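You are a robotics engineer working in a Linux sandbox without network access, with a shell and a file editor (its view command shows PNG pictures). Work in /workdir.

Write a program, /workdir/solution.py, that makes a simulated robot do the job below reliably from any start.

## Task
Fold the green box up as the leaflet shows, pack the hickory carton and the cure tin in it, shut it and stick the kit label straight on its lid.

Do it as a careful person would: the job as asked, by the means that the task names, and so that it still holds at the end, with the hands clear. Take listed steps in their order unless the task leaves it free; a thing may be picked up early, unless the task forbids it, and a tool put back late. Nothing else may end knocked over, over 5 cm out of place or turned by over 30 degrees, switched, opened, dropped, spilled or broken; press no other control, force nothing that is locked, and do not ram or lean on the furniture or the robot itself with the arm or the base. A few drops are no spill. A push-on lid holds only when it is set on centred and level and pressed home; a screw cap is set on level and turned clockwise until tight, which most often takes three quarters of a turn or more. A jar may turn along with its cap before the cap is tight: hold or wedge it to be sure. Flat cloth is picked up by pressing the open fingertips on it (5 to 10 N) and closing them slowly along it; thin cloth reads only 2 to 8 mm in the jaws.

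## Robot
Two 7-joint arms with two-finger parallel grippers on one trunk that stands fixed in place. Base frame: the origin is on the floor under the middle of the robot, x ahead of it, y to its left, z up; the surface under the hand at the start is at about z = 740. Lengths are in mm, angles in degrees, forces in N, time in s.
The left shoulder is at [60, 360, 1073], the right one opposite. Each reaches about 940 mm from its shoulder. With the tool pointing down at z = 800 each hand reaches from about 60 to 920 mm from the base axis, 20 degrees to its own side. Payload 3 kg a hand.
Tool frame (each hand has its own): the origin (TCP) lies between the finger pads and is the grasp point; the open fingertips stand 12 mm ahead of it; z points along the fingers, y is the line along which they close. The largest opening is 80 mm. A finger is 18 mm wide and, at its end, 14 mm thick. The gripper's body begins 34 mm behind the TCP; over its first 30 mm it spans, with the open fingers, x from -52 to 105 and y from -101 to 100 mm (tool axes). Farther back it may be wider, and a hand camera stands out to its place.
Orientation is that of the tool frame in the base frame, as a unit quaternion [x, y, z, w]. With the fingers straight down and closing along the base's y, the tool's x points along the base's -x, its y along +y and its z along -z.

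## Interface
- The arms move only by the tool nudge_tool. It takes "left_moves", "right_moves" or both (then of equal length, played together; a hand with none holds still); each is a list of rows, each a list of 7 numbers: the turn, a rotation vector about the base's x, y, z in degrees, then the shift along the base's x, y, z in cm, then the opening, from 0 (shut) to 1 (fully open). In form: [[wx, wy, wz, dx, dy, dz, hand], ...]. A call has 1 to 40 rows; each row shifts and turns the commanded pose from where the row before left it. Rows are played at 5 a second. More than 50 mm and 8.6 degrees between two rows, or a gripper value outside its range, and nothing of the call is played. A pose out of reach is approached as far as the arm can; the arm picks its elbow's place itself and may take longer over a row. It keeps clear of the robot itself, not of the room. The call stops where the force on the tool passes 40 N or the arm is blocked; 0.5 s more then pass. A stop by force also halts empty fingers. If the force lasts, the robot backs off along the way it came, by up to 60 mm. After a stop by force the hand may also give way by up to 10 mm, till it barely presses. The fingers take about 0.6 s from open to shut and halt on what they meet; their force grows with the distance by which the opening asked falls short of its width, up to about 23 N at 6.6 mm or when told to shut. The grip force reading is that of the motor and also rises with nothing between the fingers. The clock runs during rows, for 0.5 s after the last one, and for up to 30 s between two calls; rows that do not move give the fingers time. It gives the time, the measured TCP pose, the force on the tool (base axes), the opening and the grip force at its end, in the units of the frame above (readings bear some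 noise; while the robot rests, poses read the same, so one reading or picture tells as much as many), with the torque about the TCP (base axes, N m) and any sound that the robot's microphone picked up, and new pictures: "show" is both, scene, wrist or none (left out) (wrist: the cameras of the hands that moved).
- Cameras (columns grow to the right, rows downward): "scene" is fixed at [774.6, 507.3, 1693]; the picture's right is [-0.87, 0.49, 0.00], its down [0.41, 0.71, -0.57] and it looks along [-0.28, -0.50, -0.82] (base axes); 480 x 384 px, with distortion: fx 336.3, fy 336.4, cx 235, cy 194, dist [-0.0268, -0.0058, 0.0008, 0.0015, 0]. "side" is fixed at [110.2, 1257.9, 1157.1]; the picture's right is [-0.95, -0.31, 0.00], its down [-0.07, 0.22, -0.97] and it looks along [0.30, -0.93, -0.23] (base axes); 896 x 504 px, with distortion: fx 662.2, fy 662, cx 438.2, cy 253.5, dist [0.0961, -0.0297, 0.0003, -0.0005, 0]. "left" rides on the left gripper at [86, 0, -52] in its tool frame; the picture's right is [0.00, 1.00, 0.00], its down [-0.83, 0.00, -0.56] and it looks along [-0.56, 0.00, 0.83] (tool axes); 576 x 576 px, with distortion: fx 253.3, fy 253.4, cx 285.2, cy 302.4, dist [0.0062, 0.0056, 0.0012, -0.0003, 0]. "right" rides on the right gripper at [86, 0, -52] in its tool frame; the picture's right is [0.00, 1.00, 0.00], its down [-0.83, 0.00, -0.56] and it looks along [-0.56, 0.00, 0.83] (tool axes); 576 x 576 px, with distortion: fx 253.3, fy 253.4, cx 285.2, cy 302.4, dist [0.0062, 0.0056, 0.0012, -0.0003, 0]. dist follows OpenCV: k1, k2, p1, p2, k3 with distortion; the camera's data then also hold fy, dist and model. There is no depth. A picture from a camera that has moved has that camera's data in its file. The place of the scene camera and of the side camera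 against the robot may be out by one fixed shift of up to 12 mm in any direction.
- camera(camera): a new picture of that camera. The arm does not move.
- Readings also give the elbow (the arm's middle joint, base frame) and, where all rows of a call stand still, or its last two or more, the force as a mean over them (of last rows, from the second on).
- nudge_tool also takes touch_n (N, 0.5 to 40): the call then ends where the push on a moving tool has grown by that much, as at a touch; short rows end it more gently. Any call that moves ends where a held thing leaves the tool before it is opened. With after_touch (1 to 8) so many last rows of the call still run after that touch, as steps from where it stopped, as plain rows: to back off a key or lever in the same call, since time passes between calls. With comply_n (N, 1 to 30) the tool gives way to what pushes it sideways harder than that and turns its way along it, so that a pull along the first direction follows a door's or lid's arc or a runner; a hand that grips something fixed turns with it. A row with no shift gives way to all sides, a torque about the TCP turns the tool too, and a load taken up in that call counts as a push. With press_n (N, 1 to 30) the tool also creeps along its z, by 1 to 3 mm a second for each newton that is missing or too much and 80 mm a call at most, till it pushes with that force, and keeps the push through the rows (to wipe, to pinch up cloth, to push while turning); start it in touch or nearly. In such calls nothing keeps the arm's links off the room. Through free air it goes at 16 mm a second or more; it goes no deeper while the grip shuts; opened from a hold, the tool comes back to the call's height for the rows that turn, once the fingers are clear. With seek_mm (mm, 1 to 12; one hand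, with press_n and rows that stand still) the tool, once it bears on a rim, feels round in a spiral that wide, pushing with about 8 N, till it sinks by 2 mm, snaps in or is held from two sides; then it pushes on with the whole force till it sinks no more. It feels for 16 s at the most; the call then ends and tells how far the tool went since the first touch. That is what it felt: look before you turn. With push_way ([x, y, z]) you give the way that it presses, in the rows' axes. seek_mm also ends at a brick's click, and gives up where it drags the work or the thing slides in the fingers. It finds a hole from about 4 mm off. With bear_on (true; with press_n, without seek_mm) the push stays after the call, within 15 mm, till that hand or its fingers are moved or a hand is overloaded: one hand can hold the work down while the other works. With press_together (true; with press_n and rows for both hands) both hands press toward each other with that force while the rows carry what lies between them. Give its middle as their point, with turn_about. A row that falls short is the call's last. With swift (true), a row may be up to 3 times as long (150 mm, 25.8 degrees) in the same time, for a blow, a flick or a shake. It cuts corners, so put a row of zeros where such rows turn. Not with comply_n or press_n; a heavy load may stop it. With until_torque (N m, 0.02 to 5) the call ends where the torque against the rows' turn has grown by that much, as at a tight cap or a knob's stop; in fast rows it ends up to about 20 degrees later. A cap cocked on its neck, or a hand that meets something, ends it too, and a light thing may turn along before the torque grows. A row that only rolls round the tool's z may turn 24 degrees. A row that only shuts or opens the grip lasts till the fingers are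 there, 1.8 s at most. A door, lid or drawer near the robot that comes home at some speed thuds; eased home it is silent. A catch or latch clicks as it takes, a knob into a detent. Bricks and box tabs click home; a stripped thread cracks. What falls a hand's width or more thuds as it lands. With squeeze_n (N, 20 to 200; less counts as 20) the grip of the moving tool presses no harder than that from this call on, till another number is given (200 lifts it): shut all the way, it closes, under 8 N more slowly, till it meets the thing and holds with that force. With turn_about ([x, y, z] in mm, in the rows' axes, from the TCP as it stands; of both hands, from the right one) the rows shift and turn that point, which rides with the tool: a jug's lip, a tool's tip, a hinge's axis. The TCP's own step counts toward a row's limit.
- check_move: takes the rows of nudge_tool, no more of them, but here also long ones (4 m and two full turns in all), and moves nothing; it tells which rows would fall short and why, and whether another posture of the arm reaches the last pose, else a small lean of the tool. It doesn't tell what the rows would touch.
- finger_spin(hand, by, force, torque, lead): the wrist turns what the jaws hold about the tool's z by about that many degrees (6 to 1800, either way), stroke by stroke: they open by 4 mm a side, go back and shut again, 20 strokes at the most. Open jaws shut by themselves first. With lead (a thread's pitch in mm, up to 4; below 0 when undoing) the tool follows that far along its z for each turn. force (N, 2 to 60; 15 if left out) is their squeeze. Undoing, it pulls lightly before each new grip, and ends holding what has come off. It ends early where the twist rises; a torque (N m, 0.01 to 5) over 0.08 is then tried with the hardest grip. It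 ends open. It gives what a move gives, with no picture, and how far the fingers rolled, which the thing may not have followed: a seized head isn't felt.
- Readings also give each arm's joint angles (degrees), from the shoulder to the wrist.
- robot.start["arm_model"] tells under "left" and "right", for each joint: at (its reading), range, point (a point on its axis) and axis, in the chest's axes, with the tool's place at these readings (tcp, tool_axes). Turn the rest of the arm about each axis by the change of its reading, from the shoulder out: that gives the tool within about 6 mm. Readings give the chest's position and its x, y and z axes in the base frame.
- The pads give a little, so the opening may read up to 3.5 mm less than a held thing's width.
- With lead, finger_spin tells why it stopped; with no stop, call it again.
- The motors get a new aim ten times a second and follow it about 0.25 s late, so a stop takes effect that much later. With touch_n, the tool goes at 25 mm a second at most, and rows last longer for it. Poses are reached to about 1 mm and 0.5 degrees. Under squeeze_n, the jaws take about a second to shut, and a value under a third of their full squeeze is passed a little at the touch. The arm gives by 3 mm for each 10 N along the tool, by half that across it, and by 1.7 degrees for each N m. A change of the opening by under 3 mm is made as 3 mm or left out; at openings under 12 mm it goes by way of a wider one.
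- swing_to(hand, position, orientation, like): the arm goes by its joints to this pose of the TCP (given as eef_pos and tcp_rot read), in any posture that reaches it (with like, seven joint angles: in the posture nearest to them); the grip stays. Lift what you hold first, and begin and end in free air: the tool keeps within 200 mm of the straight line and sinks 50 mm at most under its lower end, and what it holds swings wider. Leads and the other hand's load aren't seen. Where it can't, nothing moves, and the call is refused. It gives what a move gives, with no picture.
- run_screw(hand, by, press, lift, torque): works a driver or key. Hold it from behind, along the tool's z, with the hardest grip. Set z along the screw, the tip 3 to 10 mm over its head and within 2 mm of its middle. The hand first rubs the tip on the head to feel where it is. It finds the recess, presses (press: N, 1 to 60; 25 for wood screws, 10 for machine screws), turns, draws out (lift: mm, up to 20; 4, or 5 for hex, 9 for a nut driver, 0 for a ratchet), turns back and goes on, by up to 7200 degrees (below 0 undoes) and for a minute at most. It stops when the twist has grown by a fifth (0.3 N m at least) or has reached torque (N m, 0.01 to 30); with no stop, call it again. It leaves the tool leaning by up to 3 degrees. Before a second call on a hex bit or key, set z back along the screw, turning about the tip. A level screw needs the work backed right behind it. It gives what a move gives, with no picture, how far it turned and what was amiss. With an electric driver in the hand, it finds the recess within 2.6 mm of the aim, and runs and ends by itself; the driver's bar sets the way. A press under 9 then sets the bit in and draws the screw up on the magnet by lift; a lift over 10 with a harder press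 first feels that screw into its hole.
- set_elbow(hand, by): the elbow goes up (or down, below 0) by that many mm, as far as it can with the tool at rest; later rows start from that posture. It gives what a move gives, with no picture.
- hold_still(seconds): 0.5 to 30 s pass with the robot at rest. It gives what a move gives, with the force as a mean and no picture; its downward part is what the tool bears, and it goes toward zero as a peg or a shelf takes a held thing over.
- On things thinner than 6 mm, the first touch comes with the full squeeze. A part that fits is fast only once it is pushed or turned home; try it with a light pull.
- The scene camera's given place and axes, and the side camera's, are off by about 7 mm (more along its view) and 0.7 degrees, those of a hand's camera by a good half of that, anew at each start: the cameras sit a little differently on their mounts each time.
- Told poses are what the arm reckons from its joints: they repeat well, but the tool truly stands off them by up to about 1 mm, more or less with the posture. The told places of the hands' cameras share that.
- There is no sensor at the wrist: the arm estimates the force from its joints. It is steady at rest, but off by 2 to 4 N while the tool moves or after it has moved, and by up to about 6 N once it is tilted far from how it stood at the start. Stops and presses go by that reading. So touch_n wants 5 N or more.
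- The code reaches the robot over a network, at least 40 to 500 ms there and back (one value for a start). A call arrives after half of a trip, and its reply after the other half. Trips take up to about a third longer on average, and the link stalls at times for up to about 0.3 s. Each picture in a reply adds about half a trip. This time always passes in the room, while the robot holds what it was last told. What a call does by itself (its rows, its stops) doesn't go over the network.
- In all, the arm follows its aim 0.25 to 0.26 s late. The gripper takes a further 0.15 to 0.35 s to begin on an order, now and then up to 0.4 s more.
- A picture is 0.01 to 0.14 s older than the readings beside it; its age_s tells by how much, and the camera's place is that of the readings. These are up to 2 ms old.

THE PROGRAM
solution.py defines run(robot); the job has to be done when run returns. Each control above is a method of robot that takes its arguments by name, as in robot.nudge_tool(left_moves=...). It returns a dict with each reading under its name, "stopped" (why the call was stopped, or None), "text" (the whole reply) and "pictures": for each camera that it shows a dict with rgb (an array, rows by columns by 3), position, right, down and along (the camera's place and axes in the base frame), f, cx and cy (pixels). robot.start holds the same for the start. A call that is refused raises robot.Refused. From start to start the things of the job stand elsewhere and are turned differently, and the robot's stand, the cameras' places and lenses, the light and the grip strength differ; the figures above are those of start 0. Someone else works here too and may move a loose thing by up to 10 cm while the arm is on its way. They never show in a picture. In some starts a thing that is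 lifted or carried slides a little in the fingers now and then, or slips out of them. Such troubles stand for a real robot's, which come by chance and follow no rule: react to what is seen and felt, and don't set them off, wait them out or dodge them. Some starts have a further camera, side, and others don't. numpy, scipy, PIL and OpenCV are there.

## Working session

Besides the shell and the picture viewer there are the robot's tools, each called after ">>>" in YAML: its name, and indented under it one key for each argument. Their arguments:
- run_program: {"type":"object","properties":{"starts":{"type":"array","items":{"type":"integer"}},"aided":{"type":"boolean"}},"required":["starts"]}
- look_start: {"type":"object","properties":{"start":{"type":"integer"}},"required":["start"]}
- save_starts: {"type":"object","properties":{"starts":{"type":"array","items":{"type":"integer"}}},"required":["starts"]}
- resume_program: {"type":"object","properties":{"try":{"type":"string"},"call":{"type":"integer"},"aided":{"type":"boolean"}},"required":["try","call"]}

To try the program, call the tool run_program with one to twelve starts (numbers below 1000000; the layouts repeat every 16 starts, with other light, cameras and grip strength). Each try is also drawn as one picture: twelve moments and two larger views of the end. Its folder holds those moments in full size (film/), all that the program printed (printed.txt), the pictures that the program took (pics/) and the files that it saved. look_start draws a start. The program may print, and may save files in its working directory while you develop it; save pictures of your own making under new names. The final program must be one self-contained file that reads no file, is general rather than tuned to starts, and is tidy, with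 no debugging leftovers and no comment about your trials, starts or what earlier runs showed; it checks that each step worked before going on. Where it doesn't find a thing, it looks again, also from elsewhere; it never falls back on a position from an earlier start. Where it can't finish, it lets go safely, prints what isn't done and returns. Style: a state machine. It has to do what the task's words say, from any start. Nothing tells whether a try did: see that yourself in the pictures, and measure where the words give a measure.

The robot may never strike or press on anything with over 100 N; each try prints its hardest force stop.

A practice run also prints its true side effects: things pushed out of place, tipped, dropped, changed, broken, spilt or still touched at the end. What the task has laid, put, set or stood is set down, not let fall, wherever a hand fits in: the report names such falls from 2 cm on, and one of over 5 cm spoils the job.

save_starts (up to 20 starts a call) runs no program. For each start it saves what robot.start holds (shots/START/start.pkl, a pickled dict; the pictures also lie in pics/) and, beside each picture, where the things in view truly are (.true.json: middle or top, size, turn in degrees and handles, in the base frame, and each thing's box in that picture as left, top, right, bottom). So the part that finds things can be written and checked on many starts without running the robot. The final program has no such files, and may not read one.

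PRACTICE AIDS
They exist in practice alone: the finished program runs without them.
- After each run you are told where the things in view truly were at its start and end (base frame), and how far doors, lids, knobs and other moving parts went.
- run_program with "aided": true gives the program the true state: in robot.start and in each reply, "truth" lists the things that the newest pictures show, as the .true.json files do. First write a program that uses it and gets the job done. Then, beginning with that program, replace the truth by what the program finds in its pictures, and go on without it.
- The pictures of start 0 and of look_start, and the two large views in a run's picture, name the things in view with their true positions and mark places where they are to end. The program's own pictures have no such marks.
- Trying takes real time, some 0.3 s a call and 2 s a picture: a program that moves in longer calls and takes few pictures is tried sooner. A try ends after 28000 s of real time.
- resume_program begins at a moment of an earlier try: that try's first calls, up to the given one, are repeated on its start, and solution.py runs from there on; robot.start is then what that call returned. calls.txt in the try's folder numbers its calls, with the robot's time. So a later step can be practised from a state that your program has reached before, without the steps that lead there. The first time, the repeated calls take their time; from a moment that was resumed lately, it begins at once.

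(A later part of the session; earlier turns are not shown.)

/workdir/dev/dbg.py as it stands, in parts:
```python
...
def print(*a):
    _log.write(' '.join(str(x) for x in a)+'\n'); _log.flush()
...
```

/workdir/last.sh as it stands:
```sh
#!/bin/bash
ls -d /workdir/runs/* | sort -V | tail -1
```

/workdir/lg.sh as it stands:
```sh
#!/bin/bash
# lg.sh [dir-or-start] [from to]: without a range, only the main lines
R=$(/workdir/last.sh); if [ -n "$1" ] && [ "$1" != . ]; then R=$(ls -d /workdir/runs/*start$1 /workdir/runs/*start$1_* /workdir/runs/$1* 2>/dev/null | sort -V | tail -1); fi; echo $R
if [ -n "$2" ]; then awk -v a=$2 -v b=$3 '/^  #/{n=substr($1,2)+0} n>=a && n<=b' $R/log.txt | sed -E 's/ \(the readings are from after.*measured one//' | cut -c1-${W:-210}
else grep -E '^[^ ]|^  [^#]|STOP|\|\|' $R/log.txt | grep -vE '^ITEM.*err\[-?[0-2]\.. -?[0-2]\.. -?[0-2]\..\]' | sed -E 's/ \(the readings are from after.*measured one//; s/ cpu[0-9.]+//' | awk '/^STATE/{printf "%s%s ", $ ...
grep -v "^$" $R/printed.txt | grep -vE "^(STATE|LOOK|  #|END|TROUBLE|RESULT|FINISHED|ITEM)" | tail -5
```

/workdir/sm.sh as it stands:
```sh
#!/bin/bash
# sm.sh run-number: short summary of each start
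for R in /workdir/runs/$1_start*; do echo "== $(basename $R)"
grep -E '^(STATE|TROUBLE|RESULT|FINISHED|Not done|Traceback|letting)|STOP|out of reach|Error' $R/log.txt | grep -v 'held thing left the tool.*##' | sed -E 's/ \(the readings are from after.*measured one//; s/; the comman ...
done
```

>>> run_program:
  starts: [163,164,166,167,168,169]
  aided: true

```text
start 163: the program ran to its end; ended at 465 s after 181 calls; force stops 2, the hardest at 40 N; side effects: none; picture: runs/118_start163/film.png
truly, at the start (base frame, mm): green box middle [435.0, 110.0, 741.0], turned -120.0 degrees; hickory carton middle [671.0, 349.0, 750.0], turned -95.0 degrees; green box inside top [438.0, 108.0, 743.0], turned -120.0 degrees; cure tin middle [385.0, 348.0, 750.0], turned 67.0 degrees; kit label middle [498.0, -247.0, 815.0], turned -116.0 degrees; green box right back ear middle [452.0, -56.0, 741.0], turned to 0.0 degrees (shut 90.0, open 0.0); green box right lid wing middle [546.0, -94.0, 741.0], turned to 0.0 degrees (shut 90.0, open 0.0); green box back wall middle [521.0, 61.0, 741.0], turned to 0.0 degrees (shut 90.0, open 0.0); green box right outer wall middle [364.0, -12.0, 741.0], turned to 0.0 degrees (shut 90.0, open 0.0); green box lid middle [605.0, 12.0, 741.0], turned to -0.0 degrees (shut 90.0, open 0.0); green box right wall top middle [346.0, -43.0, 741.0], turned to 0.0 degrees (shut 90.0, open 0.0); green box right inner wall middle [329.0, -74.0, 741.0], turned to 0.0 degrees (shut 90.0, open 0.0); label feeder middle [521.0, -258.0, 777.0], turned -116.0 degrees; green box left inner wall middle [540.0, 294.0, 742.0], turned to 0.0 degrees (shut 90.0, open 0.0); green box left front ear middle [417.0, 276.0, 741.0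], turned to -0.0 degrees (shut 90.0, open 0.0); green box left wall top middle [523.0, 263.0, 742.0], turned to 0.0 degrees (shut 90.0, open 0.0)
truly, at the end (base frame, mm): green box middle [451.0, 214.0, 793.0], turned -89.0 degrees; hickory carton middle [696.0, 417.0, 750.0], turned -180.0 degrees; green box inside top [455.0, 214.0, 791.0], turned -89.0 degrees; cure tin middle [477.0, 524.0, 750.0], turned 0.0 degrees; kit label middle [498.0, -247.0, 815.0], turned -116.0 degrees; green box left inner wall middle [496.0, 405.0, 833.0], turned to 1.2 degrees (shut 90.0, open 0.0); green box left wall top middle [479.0, 378.0, 819.0], turned to 1.1 degrees (shut 90.0, open 0.0); green box left front ear middle [448.0, 324.0, 849.0], turned to 81.0 degrees (shut 90.0, open 0.0); green box right front ear middle [453.0, 105.0, 850.0], turned to 81.6 degrees (shut 90.0, open 0.0); green box left outer wall middle [463.0, 349.0, 805.0], turned to 37.2 degrees (shut 90.0, open 0.0); green box right inner wall middle [454.0, 2.0, 792.0], turned to -1.3 degrees (shut 90.0, open 0.0); green box right wall top middle [455.0, 37.0, 793.0], turned to -1.6 degrees (shut 90.0, open 0.0); green box right outer wall middle [454.0, 73.0, 793.0], turned to -0.2 degrees (shut 90.0, open 0.0); green box left back ear middle [522.0, 325.0, 771.0], turned to 80.6 degrees (shut 90.0, open 0.0); green box front wall middle [429.0, 214.0, 869.0], turned to 78.9 degrees (shut 90.0, open 0.0); green box right back ear middle [527.0, 108.0, 772.0], turned to 85.3 degrees (shut 90.0, open 0.0)
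truly, parts that move: green box right back ear turns from 90 (shut) to 0 (open) degrees: 0 at the start, -2.6 to 161.1 on the way, 85.3 at the end; green box right lid wing turns from 90 (shut) to 0 (open) degrees: 0 at the start, 0 to 0 on the way, 0 at the end; green box back wall turns from 90 (shut) to 0 (open) degrees: 0 at the start, 0 to 69.9 on the way, 49.2 at the end; green box right outer wall turns from 90 (shut) to 0 (open) degrees: 0 at the start, -0.3 to 8.3 on the way, -0.2 at the end; green box lid turns from 90 (shut) to 0 (open) degrees: -0 at the start, -0 to 26.2 on the way, 7.7 at the end; green box right wall top turns from 90 (shut) to 0 (open) degrees: 0 at the start, -1.6 to 4 on the way, -1.6 at the end; green box right inner wall turns from 90 (shut) to 0 (open) degrees: 0 at the start, -1.3 to 3.4 on the way, -1.3 at the end; green box left inner wall turns from 90 (shut) to 0 (open) degrees: 0 at the start, 0 to 6.1 on the way, 1.2 at the end

start 164: the program ran to its end; ended at 925 s after 343 calls; force stops 0; side effects: none; picture: runs/118_start164/film.png
truly, at the start (base frame, mm): green box middle [593.0, 121.0, 742.0], turned 172.0 degrees; hickory carton middle [726.0, 368.0, 750.0], turned 84.0 degrees; green box inside top [592.0, 117.0, 743.0], turned 172.0 degrees; cure tin middle [550.0, 325.0, 750.0], turned 117.0 degrees; kit label middle [552.0, -361.0, 815.0], turned -128.0 degrees; green box right lid wing middle [446.0, -59.0, 742.0], turned to 0.0 degrees (shut 90.0, open 0.0); green box front wall middle [606.0, 219.0, 742.0], turned to -0.0 degrees (shut 90.0, open 0.0); green box right front ear middle [472.0, 236.0, 742.0], turned to -0.0 degrees (shut 90.0, open 0.0); green box lid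 middle [567.0, -73.0, 742.0], turned to -0.0 degrees (shut 90.0, open 0.0); green box right back ear middle [446.0, 42.0, 742.0], turned to -0.0 degrees (shut 90.0, open 0.0); green box tuck flap middle [554.0, -166.0, 742.0], turned to 0.0 degrees (shut 90.0, open 0.0); green box back wall middle [580.0, 23.0, 742.0], turned to -0.0 degrees (shut 90.0, open 0.0); green box right outer wall middle [453.0, 140.0, 742.0], turned to -0.0 degrees (shut 90.0, open 0.0); green box left front ear middle [740.0, 200.0, 742.0], turned to -0.0 degrees (shut 90.0, open 0.0); green box left lid wing middle [687.0, -91.0, 742.0], turned to -0.0 degrees (shut 90.0, open 0.0); green box right wall top middle [418.0, 145.0, 742.0], turned to -0.0 degrees (shut 90.0, open 0.0)
truly, at the end (base frame, mm): green box middle [499.0, 50.0, 741.0], turned -90.0 degrees; hickory carton middle [502.0, 8.0, 753.0], turned 1.0 degrees; green box inside top [503.0, 50.0, 743.0], turned -90.0 degrees; cure tin middle [503.0, 90.0, 753.0], turned -180.0 degrees; kit label middle [498.0, 32.0, 806.0], turned -90.0 degrees; green box left wall top middle [499.0, 155.0, 807.0], turned to 90.2 degrees (shut 90.0, open 0.0); green box right wall top middle [498.0, -55.0, 807.0], turned to 88.4 degrees (shut 90.0, open 0.0); green box right lid wing middle [499.0, -47.0, 780.0], turned to 91.2 degrees (shut 90.0, open 0.0); green box left outer wall middle [499.0, 159.0, 774.0], turned to 89.6 degrees (shut 90.0, open 0.0); green box right outer wall middle [498.0, -59.0, 774.0], turned to 89.6 degrees (shut 90.0, open 0.0); green box left lid wing middle [500.0, 146.0, 780.0], turned to 93.1 degrees (shut 90.0, open 0.0); green box right inner wall middle [498.0, -51.0, 775.0], turned to 90.9 degrees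 (shut 90.0, open 0.0); green box left inner wall middle [499.0, 151.0, 774.0], turned to 89.2 degrees (shut 90.0, open 0.0); green box right back ear middle [535.0, -55.0, 772.0], turned to 89.6 degrees (shut 90.0, open 0.0); green box left back ear middle [535.0, 155.0, 772.0], turned to 89.6 degrees (shut 90.0, open 0.0); green box left front ear middle [462.0, 155.0, 773.0], turned to 89.6 degrees (shut 90.0, open 0.0)
truly, parts that move: green box right lid wing turns from 90 (shut) to 0 (open) degrees: 0 at the start, 0 to 164.5 on the way, 91.2 at the end; green box front wall turns from 90 (shut) to 0 (open) degrees: -0 at the start, -0 to 153.9 on the way, 89.4 at the end; green box right front ear turns from 90 (shut) to 0 (open) degrees: -0 at the start, -49.5 to 161.4 on the way, 89.6 at the end; green box lid turns from 90 (shut) to 0 (open) degrees: -0 at the start, -68.2 to 91.5 on the way, 91.5 at the end; green box right back ear turns from 90 (shut) to 0 (open) degrees: -0 at the start, -2.1 to 161.8 on the way, 89.6 at the end; green box tuck flap turns from 90 (shut) to 0 (open) degrees: 0 at the start, -0.9 to 113.5 on the way, 88.1 at the end; green box back wall turns from 90 (shut) to 0 (open) degrees: -0 at the start, -0 to 91.2 on the way, 90.6 at the end; green box right outer wall turns from 90 (shut) to 0 (open) degrees: -0 at the start, -0 to 90.4 on the way, 89.6 at the end

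start 166: the program ran to its end; ended at 861 s after 330 calls; force stops 0; side effects: none; picture: runs/118_start166/film.png
truly, at the start (base frame, mm): green box middle [520.0, 25.0, 741.0], turned -56.0 degrees; hickory carton middle [563.0, 283.0, 752.0], turned -85.0 degrees; green box inside top [524.0, 27.0, 743.0], turned -56.0 degrees; cure tin middle [508.0, 396.0, 750.0], turned -11.0 degrees; kit label middle [519.0, -405.0, 815.0], turned -93.0 degrees; green box right front ear middle [515.0, -142.0, 741.0], turned to -0.0 degrees (shut 90.0, open 0.0); green box right outer wall middle [599.0, -92.0, 741.0], turned to 0.0 degrees (shut 90.0, open 0.0); green box right wall top middle [619.0, -122.0, 741.0], turned to 0.0 degrees (shut 90.0, open 0.0); green box right inner wall middle [639.0, -151.0, 741.0], turned to 0.0 degrees (shut 90.0, open 0.0); green box left lid wing middle [616.0, 236.0, 741.0], turned to -0.0 degrees (shut 90.0, open 0.0); green box front wall middle [438.0, -30.0, 741.0], turned to 0.0 degrees (shut 90.0, open 0.0); green box left back ear middle [526.0, 191.0, 741.0], turned to 0.0 degrees (shut 90.0, open 0.0); label feeder middle [545.0, -406.0, 777.0], turned -93.0 degrees; green box right back ear middle [677.0, -32.0, 741.0], turned to 0.0 degrees (shut 90.0, open 0.0); green box lid middle [683.0, 135.0, 741.0], turned to 0.0 degrees (shut 90.0, open 0.0); green box tuck flap middle [761.0, 188.0, 741.0], turned to -0.0 degrees (shut 90.0, open 0.0)
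truly, at the end (base frame, mm): green box middle [500.0, 52.0, 741.0], turned -91.0 degrees; hickory carton middle [503.0, 10.0, 753.0], turned 0.0 degrees; green box inside top [504.0, 52.0, 743.0], turned -91.0 degrees; cure tin middle [501.0, 93.0, 753.0], turned -1.0 degrees; kit label middle [502.0, 32.0, 806.0], turned -91.0 degrees; green box left wall top middle [501.0, 157.0, 807.0], turned to 89.9 degrees (shut 90.0, open 0.0); green box right wall top middle [498.0, -54.0, 807.0], turned to 89.0 degrees (shut 90.0, open 0.0); green box left outer wall middle [501.0, 160.0, 774.0], turned to 89.6 degrees (shut 90.0, open 0.0); green box left lid wing middle [501.0, 147.0, 780.0], turned to 92.6 degrees (shut 90.0, open 0.0); green box right lid wing middle [499.0, -45.0, 780.0], turned to 91.6 degrees (shut 90.0, open 0.0); green box right outer wall middle [498.0, -57.0, 774.0], turned to 89.6 degrees (shut 90.0, open 0.0); green box left inner wall middle [501.0, 153.0, 774.0], turned to 89.4 degrees (shut 90.0, open 0.0); green box left back ear middle [537.0, 156.0, 772.0], turned to 89.6 degrees (shut 90.0, open 0.0); green box right back ear middle [535.0, -54.0, 772.0], turned to 89.6 degrees (shut 90.0, open 0.0); green box right inner wall middle [498.0, -50.0, 775.0], turned to 90.4 degrees (shut 90.0, open 0.0); green box left front ear middle [464.0, 157.0, 773.0], turned to 89.6 degrees (shut 90.0, open 0.0)
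truly, parts that move: green box right front ear turns from 90 (shut) to 0 (open) degrees: -0 at the start, -50 to 158.6 on the way, 89.6 at the end; green box right outer wall turns from 90 (shut) to 0 (open) degrees: 0 at the start, 0 to 90.4 on the way, 89.6 at the end; green box right wall top turns from 90 (shut) to 0 (open) degrees: 0 at the start, -0.1 to 89.8 on the way, 89 at the end; green box right inner wall turns from 90 (shut) to 0 (open) degrees: 0 at the start, 0 to 108.3 on the way, 90.4 at the end; green box left lid wing turns from 90 (shut) to 0 (open) degrees: -0 at the start, -0 to 167.4 on the way, 92.6 at the end; green box front wall turns from 90 (shut) to 0 (open) degrees: 0 at the start, 0 to 154 on the way, 89.4 at the end; green box left back ear turns from 90 (shut) to 0 (open) degrees: 0 at the start, -1.3 to 159.1 on the way, 89.6 at the end; green box right back ear turns from 90 (shut) to 0 (open) degrees: 0 at the start, -2.3 to 164.7 on the way, 89.6 at the end

start 167: the program ran to its end; ended at 856 s after 341 calls; force stops 3, the hardest at 40 N; side effects: none; picture: runs/118_start167/film.png
truly, at the start (base frame, mm): green box middle [492.0, 143.0, 742.0], turned -93.0 degrees; hickory carton middle [733.0, 451.0, 750.0], turned -71.0 degrees; green box inside top [496.0, 142.0, 743.0], turned -93.0 degrees; cure tin middle [520.0, 408.0, 752.0], turned -25.0 degrees; kit label middle [486.0, -283.0, 815.0], turned -123.0 degrees; green box left inner wall middle [504.0, 355.0, 742.0], turned to -0.0 degrees (shut 90.0, open 0.0); green box left wall top middle [502.0, 319.0, 742.0], turned to -0.0 degrees (shut 90.0, open 0.0); green box left outer wall middle [500.0, 283.0, 742.0], turned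 to 0.0 degrees (shut 90.0, open 0.0); green box left front ear middle [402.0, 283.0, 742.0], turned to -0.0 degrees (shut 90.0, open 0.0); green box left back ear middle [597.0, 272.0, 741.0], turned to 0.0 degrees (shut 90.0, open 0.0); green box front wall middle [393.0, 148.0, 742.0], turned to -0.0 degrees (shut 90.0, open 0.0); green box left lid wing middle [696.0, 253.0, 741.0], turned to 0.0 degrees (shut 90.0, open 0.0); green box back wall middle [591.0, 137.0, 741.0], turned to 0.0 degrees (shut 90.0, open 0.0); green box right lid wing middle [683.0, 10.0, 741.0], turned to 0.0 degrees (shut 90.0, open 0.0); green box right back ear middle [582.0, 2.0, 741.0], turned to 0.0 degrees (shut 90.0, open 0.0); label feeder middle [507.0, -297.0, 777.0], turned -123.0 degrees
truly, at the end (base frame, mm): green box middle [500.0, 48.0, 741.0], turned -91.0 degrees; hickory carton middle [504.0, 7.0, 753.0], turned 0.0 degrees; green box inside top [504.0, 48.0, 743.0], turned -91.0 degrees; cure tin middle [504.0, 90.0, 753.0], turned -1.0 degrees; kit label middle [501.0, 30.0, 806.0], turned -91.0 degrees; green box right wall top middle [498.0, -57.0, 807.0], turned to 81.8 degrees (shut 90.0, open 0.0); green box left wall top middle [501.0, 154.0, 807.0], turned to 89.1 degrees (shut 90.0, open 0.0); label feeder middle [506.0, -298.0, 777.0], turned -122.0 degrees; green box right lid wing middle [499.0, -49.0, 780.0], turned to 89.8 degrees (shut 90.0, open 0.0); green box right outer wall middle [498.0, -60.0, 774.0], turned to 89.6 degrees (shut 90.0, open 0.0); green box left outer wall middle [501.0, 157.0, 774.0], turned to 89.6 degrees (shut 90.0, open 0.0); green box left lid wing middle [502.0, 144.0, 780.0], turned to 93.0 degrees (shut 90.0,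 open 0.0); green box right inner wall middle [498.0, -53.0, 775.0], turned to 97.5 degrees (shut 90.0, open 0.0); green box right back ear middle [535.0, -57.0, 772.0], turned to 89.6 degrees (shut 90.0, open 0.0); green box left inner wall middle [501.0, 150.0, 775.0], turned to 90.3 degrees (shut 90.0, open 0.0); green box left back ear middle [538.0, 153.0, 772.0], turned to 89.6 degrees (shut 90.0, open 0.0)
truly, parts that move: green box left inner wall turns from 90 (shut) to 0 (open) degrees: -0 at the start, -0 to 109.8 on the way, 90.3 at the end; green box left wall top turns from 90 (shut) to 0 (open) degrees: -0 at the start, -0 to 99.5 on the way, 89.1 at the end; green box left outer wall turns from 90 (shut) to 0 (open) degrees: 0 at the start, 0 to 90.4 on the way, 89.6 at the end; green box left front ear turns from 90 (shut) to 0 (open) degrees: -0 at the start, -54.8 to 158.7 on the way, 89.6 at the end; green box left back ear turns from 90 (shut) to 0 (open) degrees: 0 at the start, -1.3 to 162.1 on the way, 89.6 at the end; green box front wall turns from 90 (shut) to 0 (open) degrees: -0 at the start, -0 to 154.1 on the way, 89.4 at the end; green box left lid wing turns from 90 (shut) to 0 (open) degrees: 0 at the start, 0 to 169.9 on the way, 93 at the end; green box back wall turns from 90 (shut) to 0 (open) degrees: 0 at the start, 0 to 91.2 on the way, 90.6 at the end

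start 168: the program ran to its end; ended at 802 s after 318 calls; force stops 6, the hardest at 47 N; side effects: none; picture: runs/118_start168/film.png
truly, at the start (base frame, mm): green box middle [512.0, 53.0, 741.0], turned -118.0 degrees; hickory carton middle [766.0, 357.0, 750.0], turned 112.0 degrees; green box inside top [516.0, 51.0, 743.0], turned -118.0 degrees; cure tin middle [594.0, 391.0, 750.0], turned 48.0 degrees; kit label middle [685.0, -276.0, 815.0], turned -65.0 degrees; label feeder middle [708.0, -265.0, 777.0], turned -65.0 degrees; green box left front ear middle [490.0, 218.0, 741.0], turned to -0.0 degrees (shut 90.0, open 0.0); green box right lid wing middle [629.0, -148.0, 741.0], turned to 0.0 degrees (shut 90.0, open 0.0); green box right back ear middle [534.0, -112.0, 741.0], turned to 0.0 degrees (shut 90.0, open 0.0); green box tuck flap middle [768.0, -85.0, 741.0], turned to -0.0 degrees (shut 90.0, open 0.0); green box front wall middle [425.0, 100.0, 741.0], turned to 0.0 degrees (shut 90.0, open 0.0); green box left wall top middle [596.0, 209.0, 741.0], turned to 0.0 degrees (shut 90.0, open 0.0); green box left outer wall middle [579.0, 177.0, 741.0], turned to 0.0 degrees (shut 90.0, open 0.0); green box lid middle [685.0, -40.0, 741.0], turned to -0.0 degrees (shut 90.0, open 0.0); green box left inner wall middle [613.0, 240.0, 741.0], turned to 0.0 degrees (shut 90.0, open 0.0); green box back wall middle [599.0, 6.0, 741.0], turned to -0.0 degrees (shut 90.0, open 0.0)
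truly, at the end (base frame, mm): green box middle [498.0, 48.0, 741.0], turned -91.0 degrees; hickory carton middle [500.0, 7.0, 753.0], turned 179.0 degrees; green box inside top [502.0, 48.0, 743.0], turned -91.0 degrees; cure tin middle [501.0, 91.0, 753.0], turned -1.0 degrees; kit label middle [685.0, -276.0, 815.0], turned -65.0 degrees; green box left wall top middle [500.0, 153.0, 807.0], turned to 89.8 degrees (shut 90.0, open 0.0); green box left lid wing middle [500.0, 145.0, 780.0], turned to 89.3 degrees (shut 90.0, open 0.0); green box left outer wall middle [500.0, 156.0, 774.0], turned to 89.6 degrees (shut 90.0, open 0.0); green box left inner wall middle [500.0, 149.0, 775.0], turned to 89.6 degrees (shut 90.0, open 0.0); green box left front ear middle [463.0, 154.0, 773.0], turned to 89.6 degrees (shut 90.0, open 0.0); green box left back ear middle [536.0, 152.0, 772.0], turned to 89.6 degrees (shut 90.0, open 0.0); green box lid middle [499.0, 48.0, 804.0], turned to 91.5 degrees (shut 90.0, open 0.0); green box front wall middle [431.0, 49.0, 774.0], turned to 89.3 degrees (shut 90.0, open 0.0); green box tuck flap middle [434.0, 49.0, 773.0], turned to 88.1 degrees (shut 90.0, open 0.0); green box back wall middle [564.0, 46.0, 774.0], turned to 90.6 degrees (shut 90.0, open 0.0); green box right wall top middle [495.0, -57.0, 807.0], turned to 84.0 degrees (shut 90.0, open 0.0)
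truly, parts that move: green box left front ear turns from 90 (shut) to 0 (open) degrees: -0 at the start, -55.5 to 158.6 on the way, 89.6 at the end; green box right lid wing turns from 90 (shut) to 0 (open) degrees: 0 at the start, 0 to 167.2 on the way, 91.5 at the end; green box right back ear turns from 90 (shut) to 0 (open) degrees: 0 at the start, 0 to 161.3 on the way, 89.6 at the end; green box tuck flap turns from 90 (shut) to 0 (open) degrees: -0 at the start, -1.4 to 114.7 on the way, 88.1 at the end; green box front wall turns from 90 (shut) to 0 (open) degrees: 0 at the start, 0 to 154.3 on the way, 89.3 at the end; green box left wall top turns from 90 (shut) to 0 (open) degrees: 0 at the start, 0 to 99.3 on the way, 89.8 at the end; green box left outer wall turns from 90 (shut) to 0 (open) degrees: 0 at the start, 0 to 90.4 on the way, 89.6 at the end; green box lid turns from 90 (shut) to 0 (open) degrees: -0 at the start, -66.3 to 91.5 on the way, 91.5 at the end

start 169: the program ran to its end; ended at 814 s after 343 calls; force stops 0; side effects: none; picture: runs/118_start169/film.png
truly, at the start (base frame, mm): green box middle [527.0, -30.0, 742.0], turned -64.0 degrees; hickory carton middle [655.0, 326.0, 750.0], turned -121.0 degrees; green box inside top [531.0, -29.0, 743.0], turned -64.0 degrees; cure tin middle [513.0, 360.0, 750.0], turned 60.0 degrees; kit label middle [452.0, -319.0, 815.0], turned -111.0 degrees; green box right outer wall middle [589.0, -157.0, 742.0], turned to 0.0 degrees (shut 90.0, open 0.0); green box right wall top middle [605.0, -189.0, 742.0], turned to -0.0 degrees (shut 90.0, open 0.0); green box right front ear middle [499.0, -195.0, 742.0], turned to -0.0 degrees (shut 90.0, open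 0.0); green box right inner wall middle [621.0, -221.0, 742.0], turned to -0.0 degrees (shut 90.0, open 0.0); label feeder middle [477.0, -328.0, 777.0], turned -111.0 degrees; green box right back ear middle [674.0, -108.0, 742.0], turned to -0.0 degrees (shut 90.0, open 0.0); green box front wall middle [438.0, -74.0, 742.0], turned to -0.0 degrees (shut 90.0, open 0.0); green box back wall middle [616.0, 13.0, 742.0], turned to 0.0 degrees (shut 90.0, open 0.0); green box right lid wing middle [758.0, -52.0, 742.0], turned to 0.0 degrees (shut 90.0, open 0.0); green box lid middle [703.0, 56.0, 742.0], turned to -0.0 degrees (shut 90.0, open 0.0); green box left front ear middle [380.0, 47.0, 742.0], turned to -0.0 degrees (shut 90.0, open 0.0)
truly, at the end (base frame, mm): green box middle [498.0, 50.0, 741.0], turned -91.0 degrees; hickory carton middle [503.0, 9.0, 753.0], turned 179.0 degrees; green box inside top [502.0, 50.0, 743.0], turned -91.0 degrees; cure tin middle [502.0, 90.0, 753.0], turned 0.0 degrees; kit label middle [498.0, 32.0, 806.0], turned -91.0 degrees; green box right wall top middle [497.0, -55.0, 807.0], turned to 87.0 degrees (shut 90.0, open 0.0); green box left wall top middle [499.0, 155.0, 806.0], turned to 90.4 degrees (shut 90.0, open 0.0); label feeder middle [477.0, -328.0, 777.0], turned -111.0 degrees; green box right lid wing middle [497.0, -47.0, 780.0], turned to 90.5 degrees (shut 90.0, open 0.0); green box right outer wall middle [497.0, -58.0, 774.0], turned to 89.6 degrees (shut 90.0, open 0.0); green box left lid wing middle [500.0, 147.0, 780.0], turned to 90.8 degrees (shut 90.0, open 0.0); green box left outer wall middle [499.0, 159.0, 774.0], turned to 89.6 degrees (shut 90.0, open 0.0); green box right inner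 wall middle [497.0, -51.0, 775.0], turned to 92.4 degrees (shut 90.0, open 0.0); green box right back ear middle [533.0, -55.0, 772.0], turned to 89.6 degrees (shut 90.0, open 0.0); green box left inner wall middle [499.0, 151.0, 774.0], turned to 88.9 degrees (shut 90.0, open 0.0); green box left back ear middle [535.0, 155.0, 772.0], turned to 89.6 degrees (shut 90.0, open 0.0)
truly, parts that move: green box right outer wall turns from 90 (shut) to 0 (open) degrees: 0 at the start, 0 to 91.7 on the way, 89.6 at the end; green box right wall top turns from 90 (shut) to 0 (open) degrees: -0 at the start, -0.1 to 87.1 on the way, 87 at the end; green box right front ear turns from 90 (shut) to 0 (open) degrees: -0 at the start, -51 to 158.9 on the way, 89.6 at the end; green box right inner wall turns from 90 (shut) to 0 (open) degrees: -0 at the start, -0 to 109 on the way, 92.4 at the end; green box right back ear turns from 90 (shut) to 0 (open) degrees: -0 at the start, -2.4 to 162.8 on the way, 89.6 at the end; green box front wall turns from 90 (shut) to 0 (open) degrees: -0 at the start, -0 to 154.4 on the way, 89.4 at the end; green box back wall turns from 90 (shut) to 0 (open) degrees: 0 at the start, 0 to 91.2 on the way, 90.6 at the end; green box right lid wing turns from 90 (shut) to 0 (open) degrees: 0 at the start, 0 to 165.3 on the way, 90.5 at the end
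```

```bash
cd /workdir; ./sm.sh 118; grep -H HELD runs/118*/log.txt
```

```text
== 118_start163
survey#0 clear_table#4x3 place_blank#28x2 raise_front#39
  #56 fold_front_wall:1136 t=128 | r[54.7 -86.9 47.7] F[-1 -3 -1] g0.0 STOP: stopped in row 15 (left hand): the force on the tool passed its limit at 40 N ## F=62 B=3 box[2 9] y2 tilt3 
TROUBLE raise_front stopped in row 15 (left hand): the force on the tool passed its limit at 40 N raise_front#60x2 raise_back#79x2 fold_ears#105x3 raise_sides#138x2
  #166 raise_side_flap:1219 t=410 | l[-60.0 -66.1 41.6] F[1 -1 1] g2.7 STOP: stopped in row 3 (left hand): the force on the tool passed its limit at 40 N ## F=90 LO=38 Lfe=86 Lbe=81 RO=8 RT=4 RI=3 Rfe=82 Rbe=85 box[-1 1] y0 
TROUBLE raise_sides stopped in row 3 (left hand): the force on the tool passed its limit at 40 N raise_sides#169
TROUBLE raise_sides the box does not look as it should raise_sides#172
TROUBLE raise_sides the box does not look as it should raise_sides#175
TROUBLE raise_sides the box does not look as it should raise_sides#178
TROUBLE raise_sides the box does not look as it should 
RESULT kit label[462 39 75] y-27 t0; cure tin[-309 31 10] y89 t0; hickory carton[-199 249 10] y89 t0; F=79 B=49 lid=8 tk=1 LO=37 LT=1 LI=1 Lfe=81 Lbe=81 Lw=0 RO=-0 RT=-2 RI=-1 Rfe=82 Rbe=85 Rw=0 
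FINISHED #181 t=464 
== 118_start164
survey#0 clear_table#4x3 place_blank#26x3 raise_front#43x2 raise_back#68x2 fold_ears#94x3 raise_sides#124x3 roll_right#156x2 roll_left#176x2 pack#198x3 fold_wings#226x4 fold_tuck#262x2 shut#280x2 stick_label#298 press_label#320 finish#342
RESULT kit label[18 -1 66] y0 t2; cure tin[-40 4 13] y-90 t0; hickory carton[42 3 13] y-89 t0; 
FINISHED #343 t=924 
== 118_start166
survey#0 clear_table#4x3 place_blank#26x2 raise_front#33x2 raise_back#57x2 fold_ears#82x3 raise_sides#112x3 roll_right#144x2 roll_left#163x2 pack#185x3 fold_wings#213x4 fold_tuck#249x2 shut#267x2 stick_label#285 press_label#307 finish#329
RESULT kit label[20 2 66] y0 t2; cure tin[-41 0 13] y-90 t0; hickory carton[42 4 13] y-89 t0; 
FINISHED #330 t=861 
== 118_start167
survey#0 clear_table#4x2 place_blank#15x2 raise_front#23x2 raise_back#51
  #66 hold_down:1034 t=161 | r[222.3 0.5 21.9] F[-1 1 1] g79.9 STOP: stopped in row 3 (right hand): the force on the tool passed its limit at 40 N ## lid=5 Rfe=-23 box[-1 -1] y1 
TROUBLE raise_back stopped in row 3 (right hand): the force on the tool passed its limit at 40 N raise_back#68
  #74 fold_back_wall:1173 t=184 | l[-20.1 312.2 161.9] F[0 0 -1] g0.0 STOP: stopped in row 1 (right hand): the force on the tool passed its limit at 40 N ## lid=5 Rfe=-23 box[0 -1] y0 
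TROUBLE raise_back stopped in row 1 (right hand): the force on the tool passed its limit at 40 N raise_back#76
  #79 hold_down:1034 t=203 | r[221.8 1.3 19.0] F[0 -0 1] g79.9 STOP: stopped in row 3 (right hand): the force on the tool passed its limit at 40 N ## lid=5 Rfe=-23 box[0 -1] y0 
TROUBLE raise_back stopped in row 3 (right hand): the force on the tool passed its limit at 40 N raise_back#81x2 fold_ears#92x3 raise_sides#122x3 roll_right#154x2 roll_left#173x2 pack#195x3 fold_wings#223x4 fold_tuck#260x2 shut#278x2 stick_label#296 press_label#318 finish#340
RESULT kit label[18 1 66] y0 t2; cure tin[-42 3 13] y-90 t0; hickory carton[41 5 13] y-89 t0; RT=82 RI=98 
FINISHED #341 t=856 
== 118_start168
survey#0 clear_table#4x3 place_blank#26
  #31 place_blank:1653 t=77 | l[499.7 285.1 1.0] F[-0 4 1] g0.0 | r[552.3 -123.8 1.9] F[2 -5 2] g9.5 STOP: stopped in row 9 (right hand): the force on the tool passed its limit at 40 N ##  box[532 82] y-109 
TROUBLE place_blank stopped in row 9 (right hand): the force on the tool passed its limit at 40 N place_blank#33x2 raise_front#41x2 raise_back#71x2 fold_ears#98x3 raise_sides#128x3 roll_right#160x2 roll_left#184x2 pack#208x3 fold_wings#236x4 fold_tuck#273x2 shut#291x2 stick_label#309
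  #310 snap:1508 t=775 | r[17.1 -482.7 286.6] F[1 0 3] g80.0 STOP: stopped in row 12 (right hand): the force on the tool passed its limit at 40 N || right hand out of reach: row 11 (row 11: the arm would meet the other arm; short  
TROUBLE stick_label stopped in row 12 (right hand): the force on the tool passed its limit at 40 N stick_label#310
  #312 snap:1508 t=781 | r[14.5 -481.3 288.5] F[0 0 1] g80.0 STOP: stopped in row 12 (right hand): the force on the tool passed its limit at 40 N || right hand out of reach: row 11 (row 11: the arm would meet the other arm; short  
TROUBLE stick_label stopped in row 12 (right hand): the force on the tool passed its limit at 40 N stick_label#312
  #314 snap:1508 t=788 | r[15.9 -482.7 286.4] F[-2 -3 0] g80.0 STOP: stopped in row 12 (right hand): the force on the tool passed its limit at 40 N || right hand out of reach: row 11 (row 11: the arm would meet the other arm; shor 
TROUBLE stick_label stopped in row 12 (right hand): the force on the tool passed its limit at 40 N stick_label#314
  #316 snap:1508 t=794 | r[20.9 -457.5 282.7] F[-0 1 3] g80.0 STOP: stopped in row 12 (left hand): the force on the tool passed its limit at 47 N || right hand out of reach: row 11 (row 11: the arm would meet the other arm; short  
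TROUBLE stick_label stopped in row 12 (left hand): the force on the tool passed its limit at 47 N stick_label#316
  #318 snap:1508 t=801 | r[21.2 -460.0 282.9] F[0 0 1] g80.0 STOP: stopped in row 12 (left hand): the force on the tool passed its limit at 47 N || right hand out of reach: row 11 (row 11: the arm would meet the other arm; short b 
TROUBLE stick_label stopped in row 12 (left hand): the force on the tool passed its limit at 47 N 
RESULT kit label[321 193 75] y26 t0; cure tin[-43 2 13] y-90 t0; hickory carton[41 3 13] y-90 t0; RT=84 RI=95 
FINISHED #318 t=801 
== 118_start169
survey#0 clear_table#4x3 place_blank#26x2 raise_front#35x2 raise_back#69x2 fold_ears#94x3 raise_sides#124x3 roll_right#156x2 roll_left#175x2 pack#197x3 fold_wings#225x4 fold_tuck#261x2 shut#279x2 stick_label#297 press_label#320 finish#342
RESULT kit label[18 0 66] y0 t2; cure tin[-40 3 13] y-89 t0; hickory carton[41 6 13] y-90 t0; 
FINISHED #343 t=814 
runs/118_start164/log.txt:HELD [0.2 36.3 -0.3]
runs/118_start166/log.txt:HELD [0.2 26.1 0.1]
runs/118_start167/log.txt:HELD [-0.2 27.4 0.1]
runs/118_start169/log.txt:HELD [2.0 24.6 -1.1]
```

```bash
cd /workdir; cat > dev/st.py <<'EOF'
import sys, pickle, zlib, base64, numpy as np
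np.set_printoptions(precision=1, suppress=True)
for f in sys.argv[1:]:
    d = pickle.loads(zlib.decompress(base64.b64decode(open(f).read()))); print(f, d['state'], 'label', d['label'], 'edge', d['edge'], 'box', d['box'][:3])
EOF
python3 dev/st.py runs/118_start*/state004.bin; W=260 ./lg.sh 118_start163 50 58; W=260 ./lg.sh 118_start163 156 170; W=260 ./lg.sh 118_start168 27 32
```

```text
runs/118_start163/state004.bin clear_table label [ 497.3 -246.6 -116.3   76.1] edge 236.0 box [ 435.7  110.4 -120.1]
runs/118_start164/state004.bin clear_table label [ 553.1 -360.2 -128.    76.3] edge 384.0 box [591.5 121.9 172.7]
runs/118_start166/state004.bin clear_table label [ 518.  -405.3  -92.7   76.1] edge 384.0 box [519.4  23.7 -56. ]
runs/118_start167/state004.bin clear_table label [ 485.3 -282.4 -123.1   76.3] edge 336.0 box [492.4 142.5 -93.3]
runs/118_start168/state004.bin clear_table label [453.3 717.5   0.4  75.1] edge 384.0 box [ 512.    53.6 -118.4]
runs/118_start169/state004.bin clear_table label [ 452.4 -318.6 -110.8   76.7] edge 336.0 box [526.5 -30.5 -63.7]
/workdir/runs/118_start163
  #50 prise_front_wall:1105 t=113 | r[2.2 -138.3 1.1] F[-1 -5 6] g0.0 ##  box[1 0] y0
  #51 prise_front_wall:1105 t=114 | r[2.5 -136.6 0.9] F[-1 -7 5] g0.0 ##  box[1 1] y1
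  #52 prise_front_wall:1105 t=115 | r[2.4 -136.4 0.9] F[0 -9 6] g0.0 ##  box[1 1] y1
  #53 prise_front_wall:1112 t=120 | r[2.0 -118.1 42.4] F[2 -9 1] g0.0 ## F=40 box[2 3] y1
  #54 prise_front_wall:1115 t=122 | r[2.2 -120.6 70.1] F[-0 0 0] g0.0 ## F=25 box[2 3] y1
  #55 fold_front_wall:1135 t=125 | r[54.3 -150.8 7.4] F[-0 -0 2] g0.0 J[-15 44 37 119 -12 64 31][90 28 -24 141 -48 10 118] ## F=25 box[2 3] y1
  #56 fold_front_wall:1136 t=128 | r[54.7 -86.9 47.7] F[-1 -3 -1] g0.0 STOP: stopped in row 15 (left hand): the force on the tool passed its limit at 40 N J[-15 44 37 119 -12 64 31][91 24 -30 141 -34 11 98] ## F=62 B=3 box[2 9] y2 tilt3
TROUBLE raise_front stopped in row 15 (left hand): the force on the tool passed its limit at 40 N
raise_front: stopped in row 15 (left hand): the force on the tool passed its limit at 40 N
  #57 let_go:1498 t=133 | r[298.6 64.2 299.8] F[-0 -0 1] g24.1 ## F=35 box[413 115] y-89
  #58 swing_to (array([53, 10, 8, 132, 0, 50, 68]), array([60, -9, 0, 132, 0, 57, 61]))
/workdir/runs/118_start163
  #156 pinch_front_wall:1066 t=393 | l[-60.4 -67.9 41.7] F[1 -1 1] g56.1 J[10 14 20 157 38 7 -98][4 -17 16 132 27 60 -83] ## F=86 B=49 LO=40 Lfe=81 Lbe=81 Rfe=82 Rbe=85 box[1 -1] y0
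  #157 pinch_front_wall:1067 t=394 | l[-59.7 -66.2 41.9] F[1 -2 1] g56.1 J[10 14 20 156 37 7 -98][4 -17 16 132 27 60 -83] ## F=86 B=49 LO=40 Lfe=81 Lbe=81 Rfe=82 Rbe=85 box[1 -1] y0
  #158 pinch:1041 t=396 | l[-59.7 -66.2 41.9] F[1 -1 1] g2.7 J[10 14 20 156 37 7 -98][4 -17 16 132 27 60 -83] ## F=90 B=50 LO=39 Lfe=86 Lbe=81 Rfe=82 Rbe=85 box[-0 0] y0
  #159 carry_box:1074 t=397 | l[-60.3 -66.9 46.4] F[2 -1 0] g2.7 J[10 13 19 157 37 8 -98][4 -17 16 132 27 60 -83] ## F=88 B=50 LO=38 Lfe=84 Lbe=81 Rfe=82 Rbe=85 box[-0 -1] y0 tilt2
  #160 carry_box:1076 t=399 | l[-59.3 -67.2 44.8] F[1 -1 2] g2.7 J[-2 10 21 161 43 9 -114][4 -17 16 132 27 60 -83] ## F=88 B=50 LO=38 Lfe=84 Lbe=81 Rfe=82 Rbe=85 box[-0 -1] y0 tilt1
  #161 carry_box:1077 t=400 | l[-59.5 -66.2 41.9] F[1 -2 1] g2.7 J[-2 11 21 160 43 8 -114][4 -17 16 132 27 60 -83] ## F=90 B=50 LO=38 Lfe=86 Lbe=81 Rfe=82 Rbe=85 box[0 0] y0
  #162 raise_side_flap:1214 t=404 | r[243.7 -34.0 40.2] F[1 -1 0] g79.6 ## F=90 B=50 LO=38 Lfe=86 Lbe=81 Rfe=82 box[0 0] y0
  #163 raise_side_flap:1216 t=406 | l[-60.2 -54.1 96.2] F[1 -1 0] g2.7 J[-0 -1 16 162 31 19 -104][12 26 24 136 97 23 -61] ## F=66 LO=38 Lfe=81 Lbe=81 Rfe=82 Rbe=85 box[0 6] y0 tilt24
  #164 raise_side_flap:1217 t=407 | r[195.3 -35.5 39.5] F[1 -2 1] g79.6 ## F=66 LO=38 Lfe=81 Lbe=81 Rfe=82 Rbe=85 box[0 6] y0 tilt24
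  #165 raise_side_flap:1218 t=409 | l[-60.1 -66.7 42.5] F[1 -0 1] g2.7 J[-2 11 21 161 43 8 -114][16 29 26 131 99 20 -59] ## F=89 LO=38 Lfe=85 Lbe=81 RO=8 RT=4 RI=3 Rfe=82 Rbe=85 box[-1 0] y1 tilt1
  #166 raise_side_flap:1219 t=410 | l[-60.0 -66.1 41.6] F[1 -1 1] g2.7 STOP: stopped in row 3 (left hand): the force on the tool passed its limit at 40 N J[-2 11 21 160 43 8 -114][16 29 26 131 99 20 -59] ## F=90 LO=38 Lfe=86 Lbe=81 RO=8 RT=4 RI=3 Rfe=82 Rbe=85
TROUBLE raise_sides stopped in row 3 (left hand): the force on the tool passed its limit at 40 N
raise_sides: stopped in row 3 (left hand): the force on the tool passed its limit at 40 N
  #167 let_go:1498 t=414 | l[403.9 273.6 300.1] F[-1 0 0] g26.9 ## F=79 B=49 Lfe=81 RT=-2 Rfe=82 Rbe=85 box[447 218] y-86 tilt36
  #168 let_go:1498 t=420 | r[434.7 -22.3 300.3] F[-0 0 0] g79.6 ## F=79 LO=37 Lfe=81 Lbe=81 RT=-2 Rfe=82 Rbe=85 box[451 214] y-89 tilt50
  #169 swing_to (array([34, 10, 8, 129, 0, 50, 38]), array([42, -6, 0, 129, 0, 58, 42]))
STATE raise_sides #169 t=421
  #170 snap:1508 t=425 | l[-250.9 20.5 359.7] F[1 -1 1] g79.6 | r[250.1 19.3 359.2] F[0 -1 -0] g79.6 ## F=79 LO=37 Lfe=81 Lbe=81 RT=-2 Rfe=82 Rbe=85 box[-9 -20] y1 tilt50
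LOOK #170 q=0.27 [471 205 -90] cpu1.8 err[20.0 -9.0 -1.0] F=86(79) B=49 lid=8 LO=42(37) Lfe=87(81) Lbe=85(81) RO=42(-0) Rfe=87(82) Rbe=90(85)
/workdir/runs/118_start168
  #27 snap:1508 t=67 | l[-251.0 19.6 359.8] F[1 1 1] g79.8 | r[250.1 20.2 360.4] F[1 -3 3] g80.0 ##  box[-28 7] y-28
LOOK #27 q=0.99 [512 54 -118] cpu0.2 err[0.1 0.7 -0.5]
  #28 place_blank:1648 t=70 | l[525.8 266.5 150.9] F[-0 -0 1] g0.0 | r[499.2 -158.7 149.6] F[-2 -2 1] g0.0 ##  box[512 53] y-118
  #29 place_blank:1651 t=72 | l[525.0 265.0 14.2] F[1 -1 0] g0.0 | r[498.3 -157.9 13.5] F[-1 -2 1] g0.0 J[1 26 9 138 -17 19 25][11 27 10 138 -26 16 45] ##  box[512 53] y-118
  #30 place_blank:1652 t=74 | l[527.0 257.4 1.2] F[1 1 0] g0.0 | r[497.0 -150.6 1.2] F[1 -2 0] g0.0 J[2 28 8 137 -18 18 26][12 29 10 137 -29 15 48] ##  box[512 53] y-118
  #31 place_blank:1653 t=77 | l[499.7 285.1 1.0] F[-0 4 1] g0.0 | r[552.3 -123.8 1.9] F[2 -5 2] g9.5 STOP: stopped in row 9 (right hand): the force on the tool passed its limit at 40 N J[0 26 7 143 -18 15 24][12 35 12 125 -25 22 45] ##  box[532 82] y-109
TROUBLE place_blank stopped in row 9 (right hand): the force on the tool passed its limit at 40 N
place_blank: stopped in row 9 (right hand): the force on the tool passed its limit at 40 N
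  #32 let_go:1498 t=82 | r[549.7 -119.2 299.2] F[2 -2 -1] g34.0 ## Rbe=17 box[529 79] y-110
```

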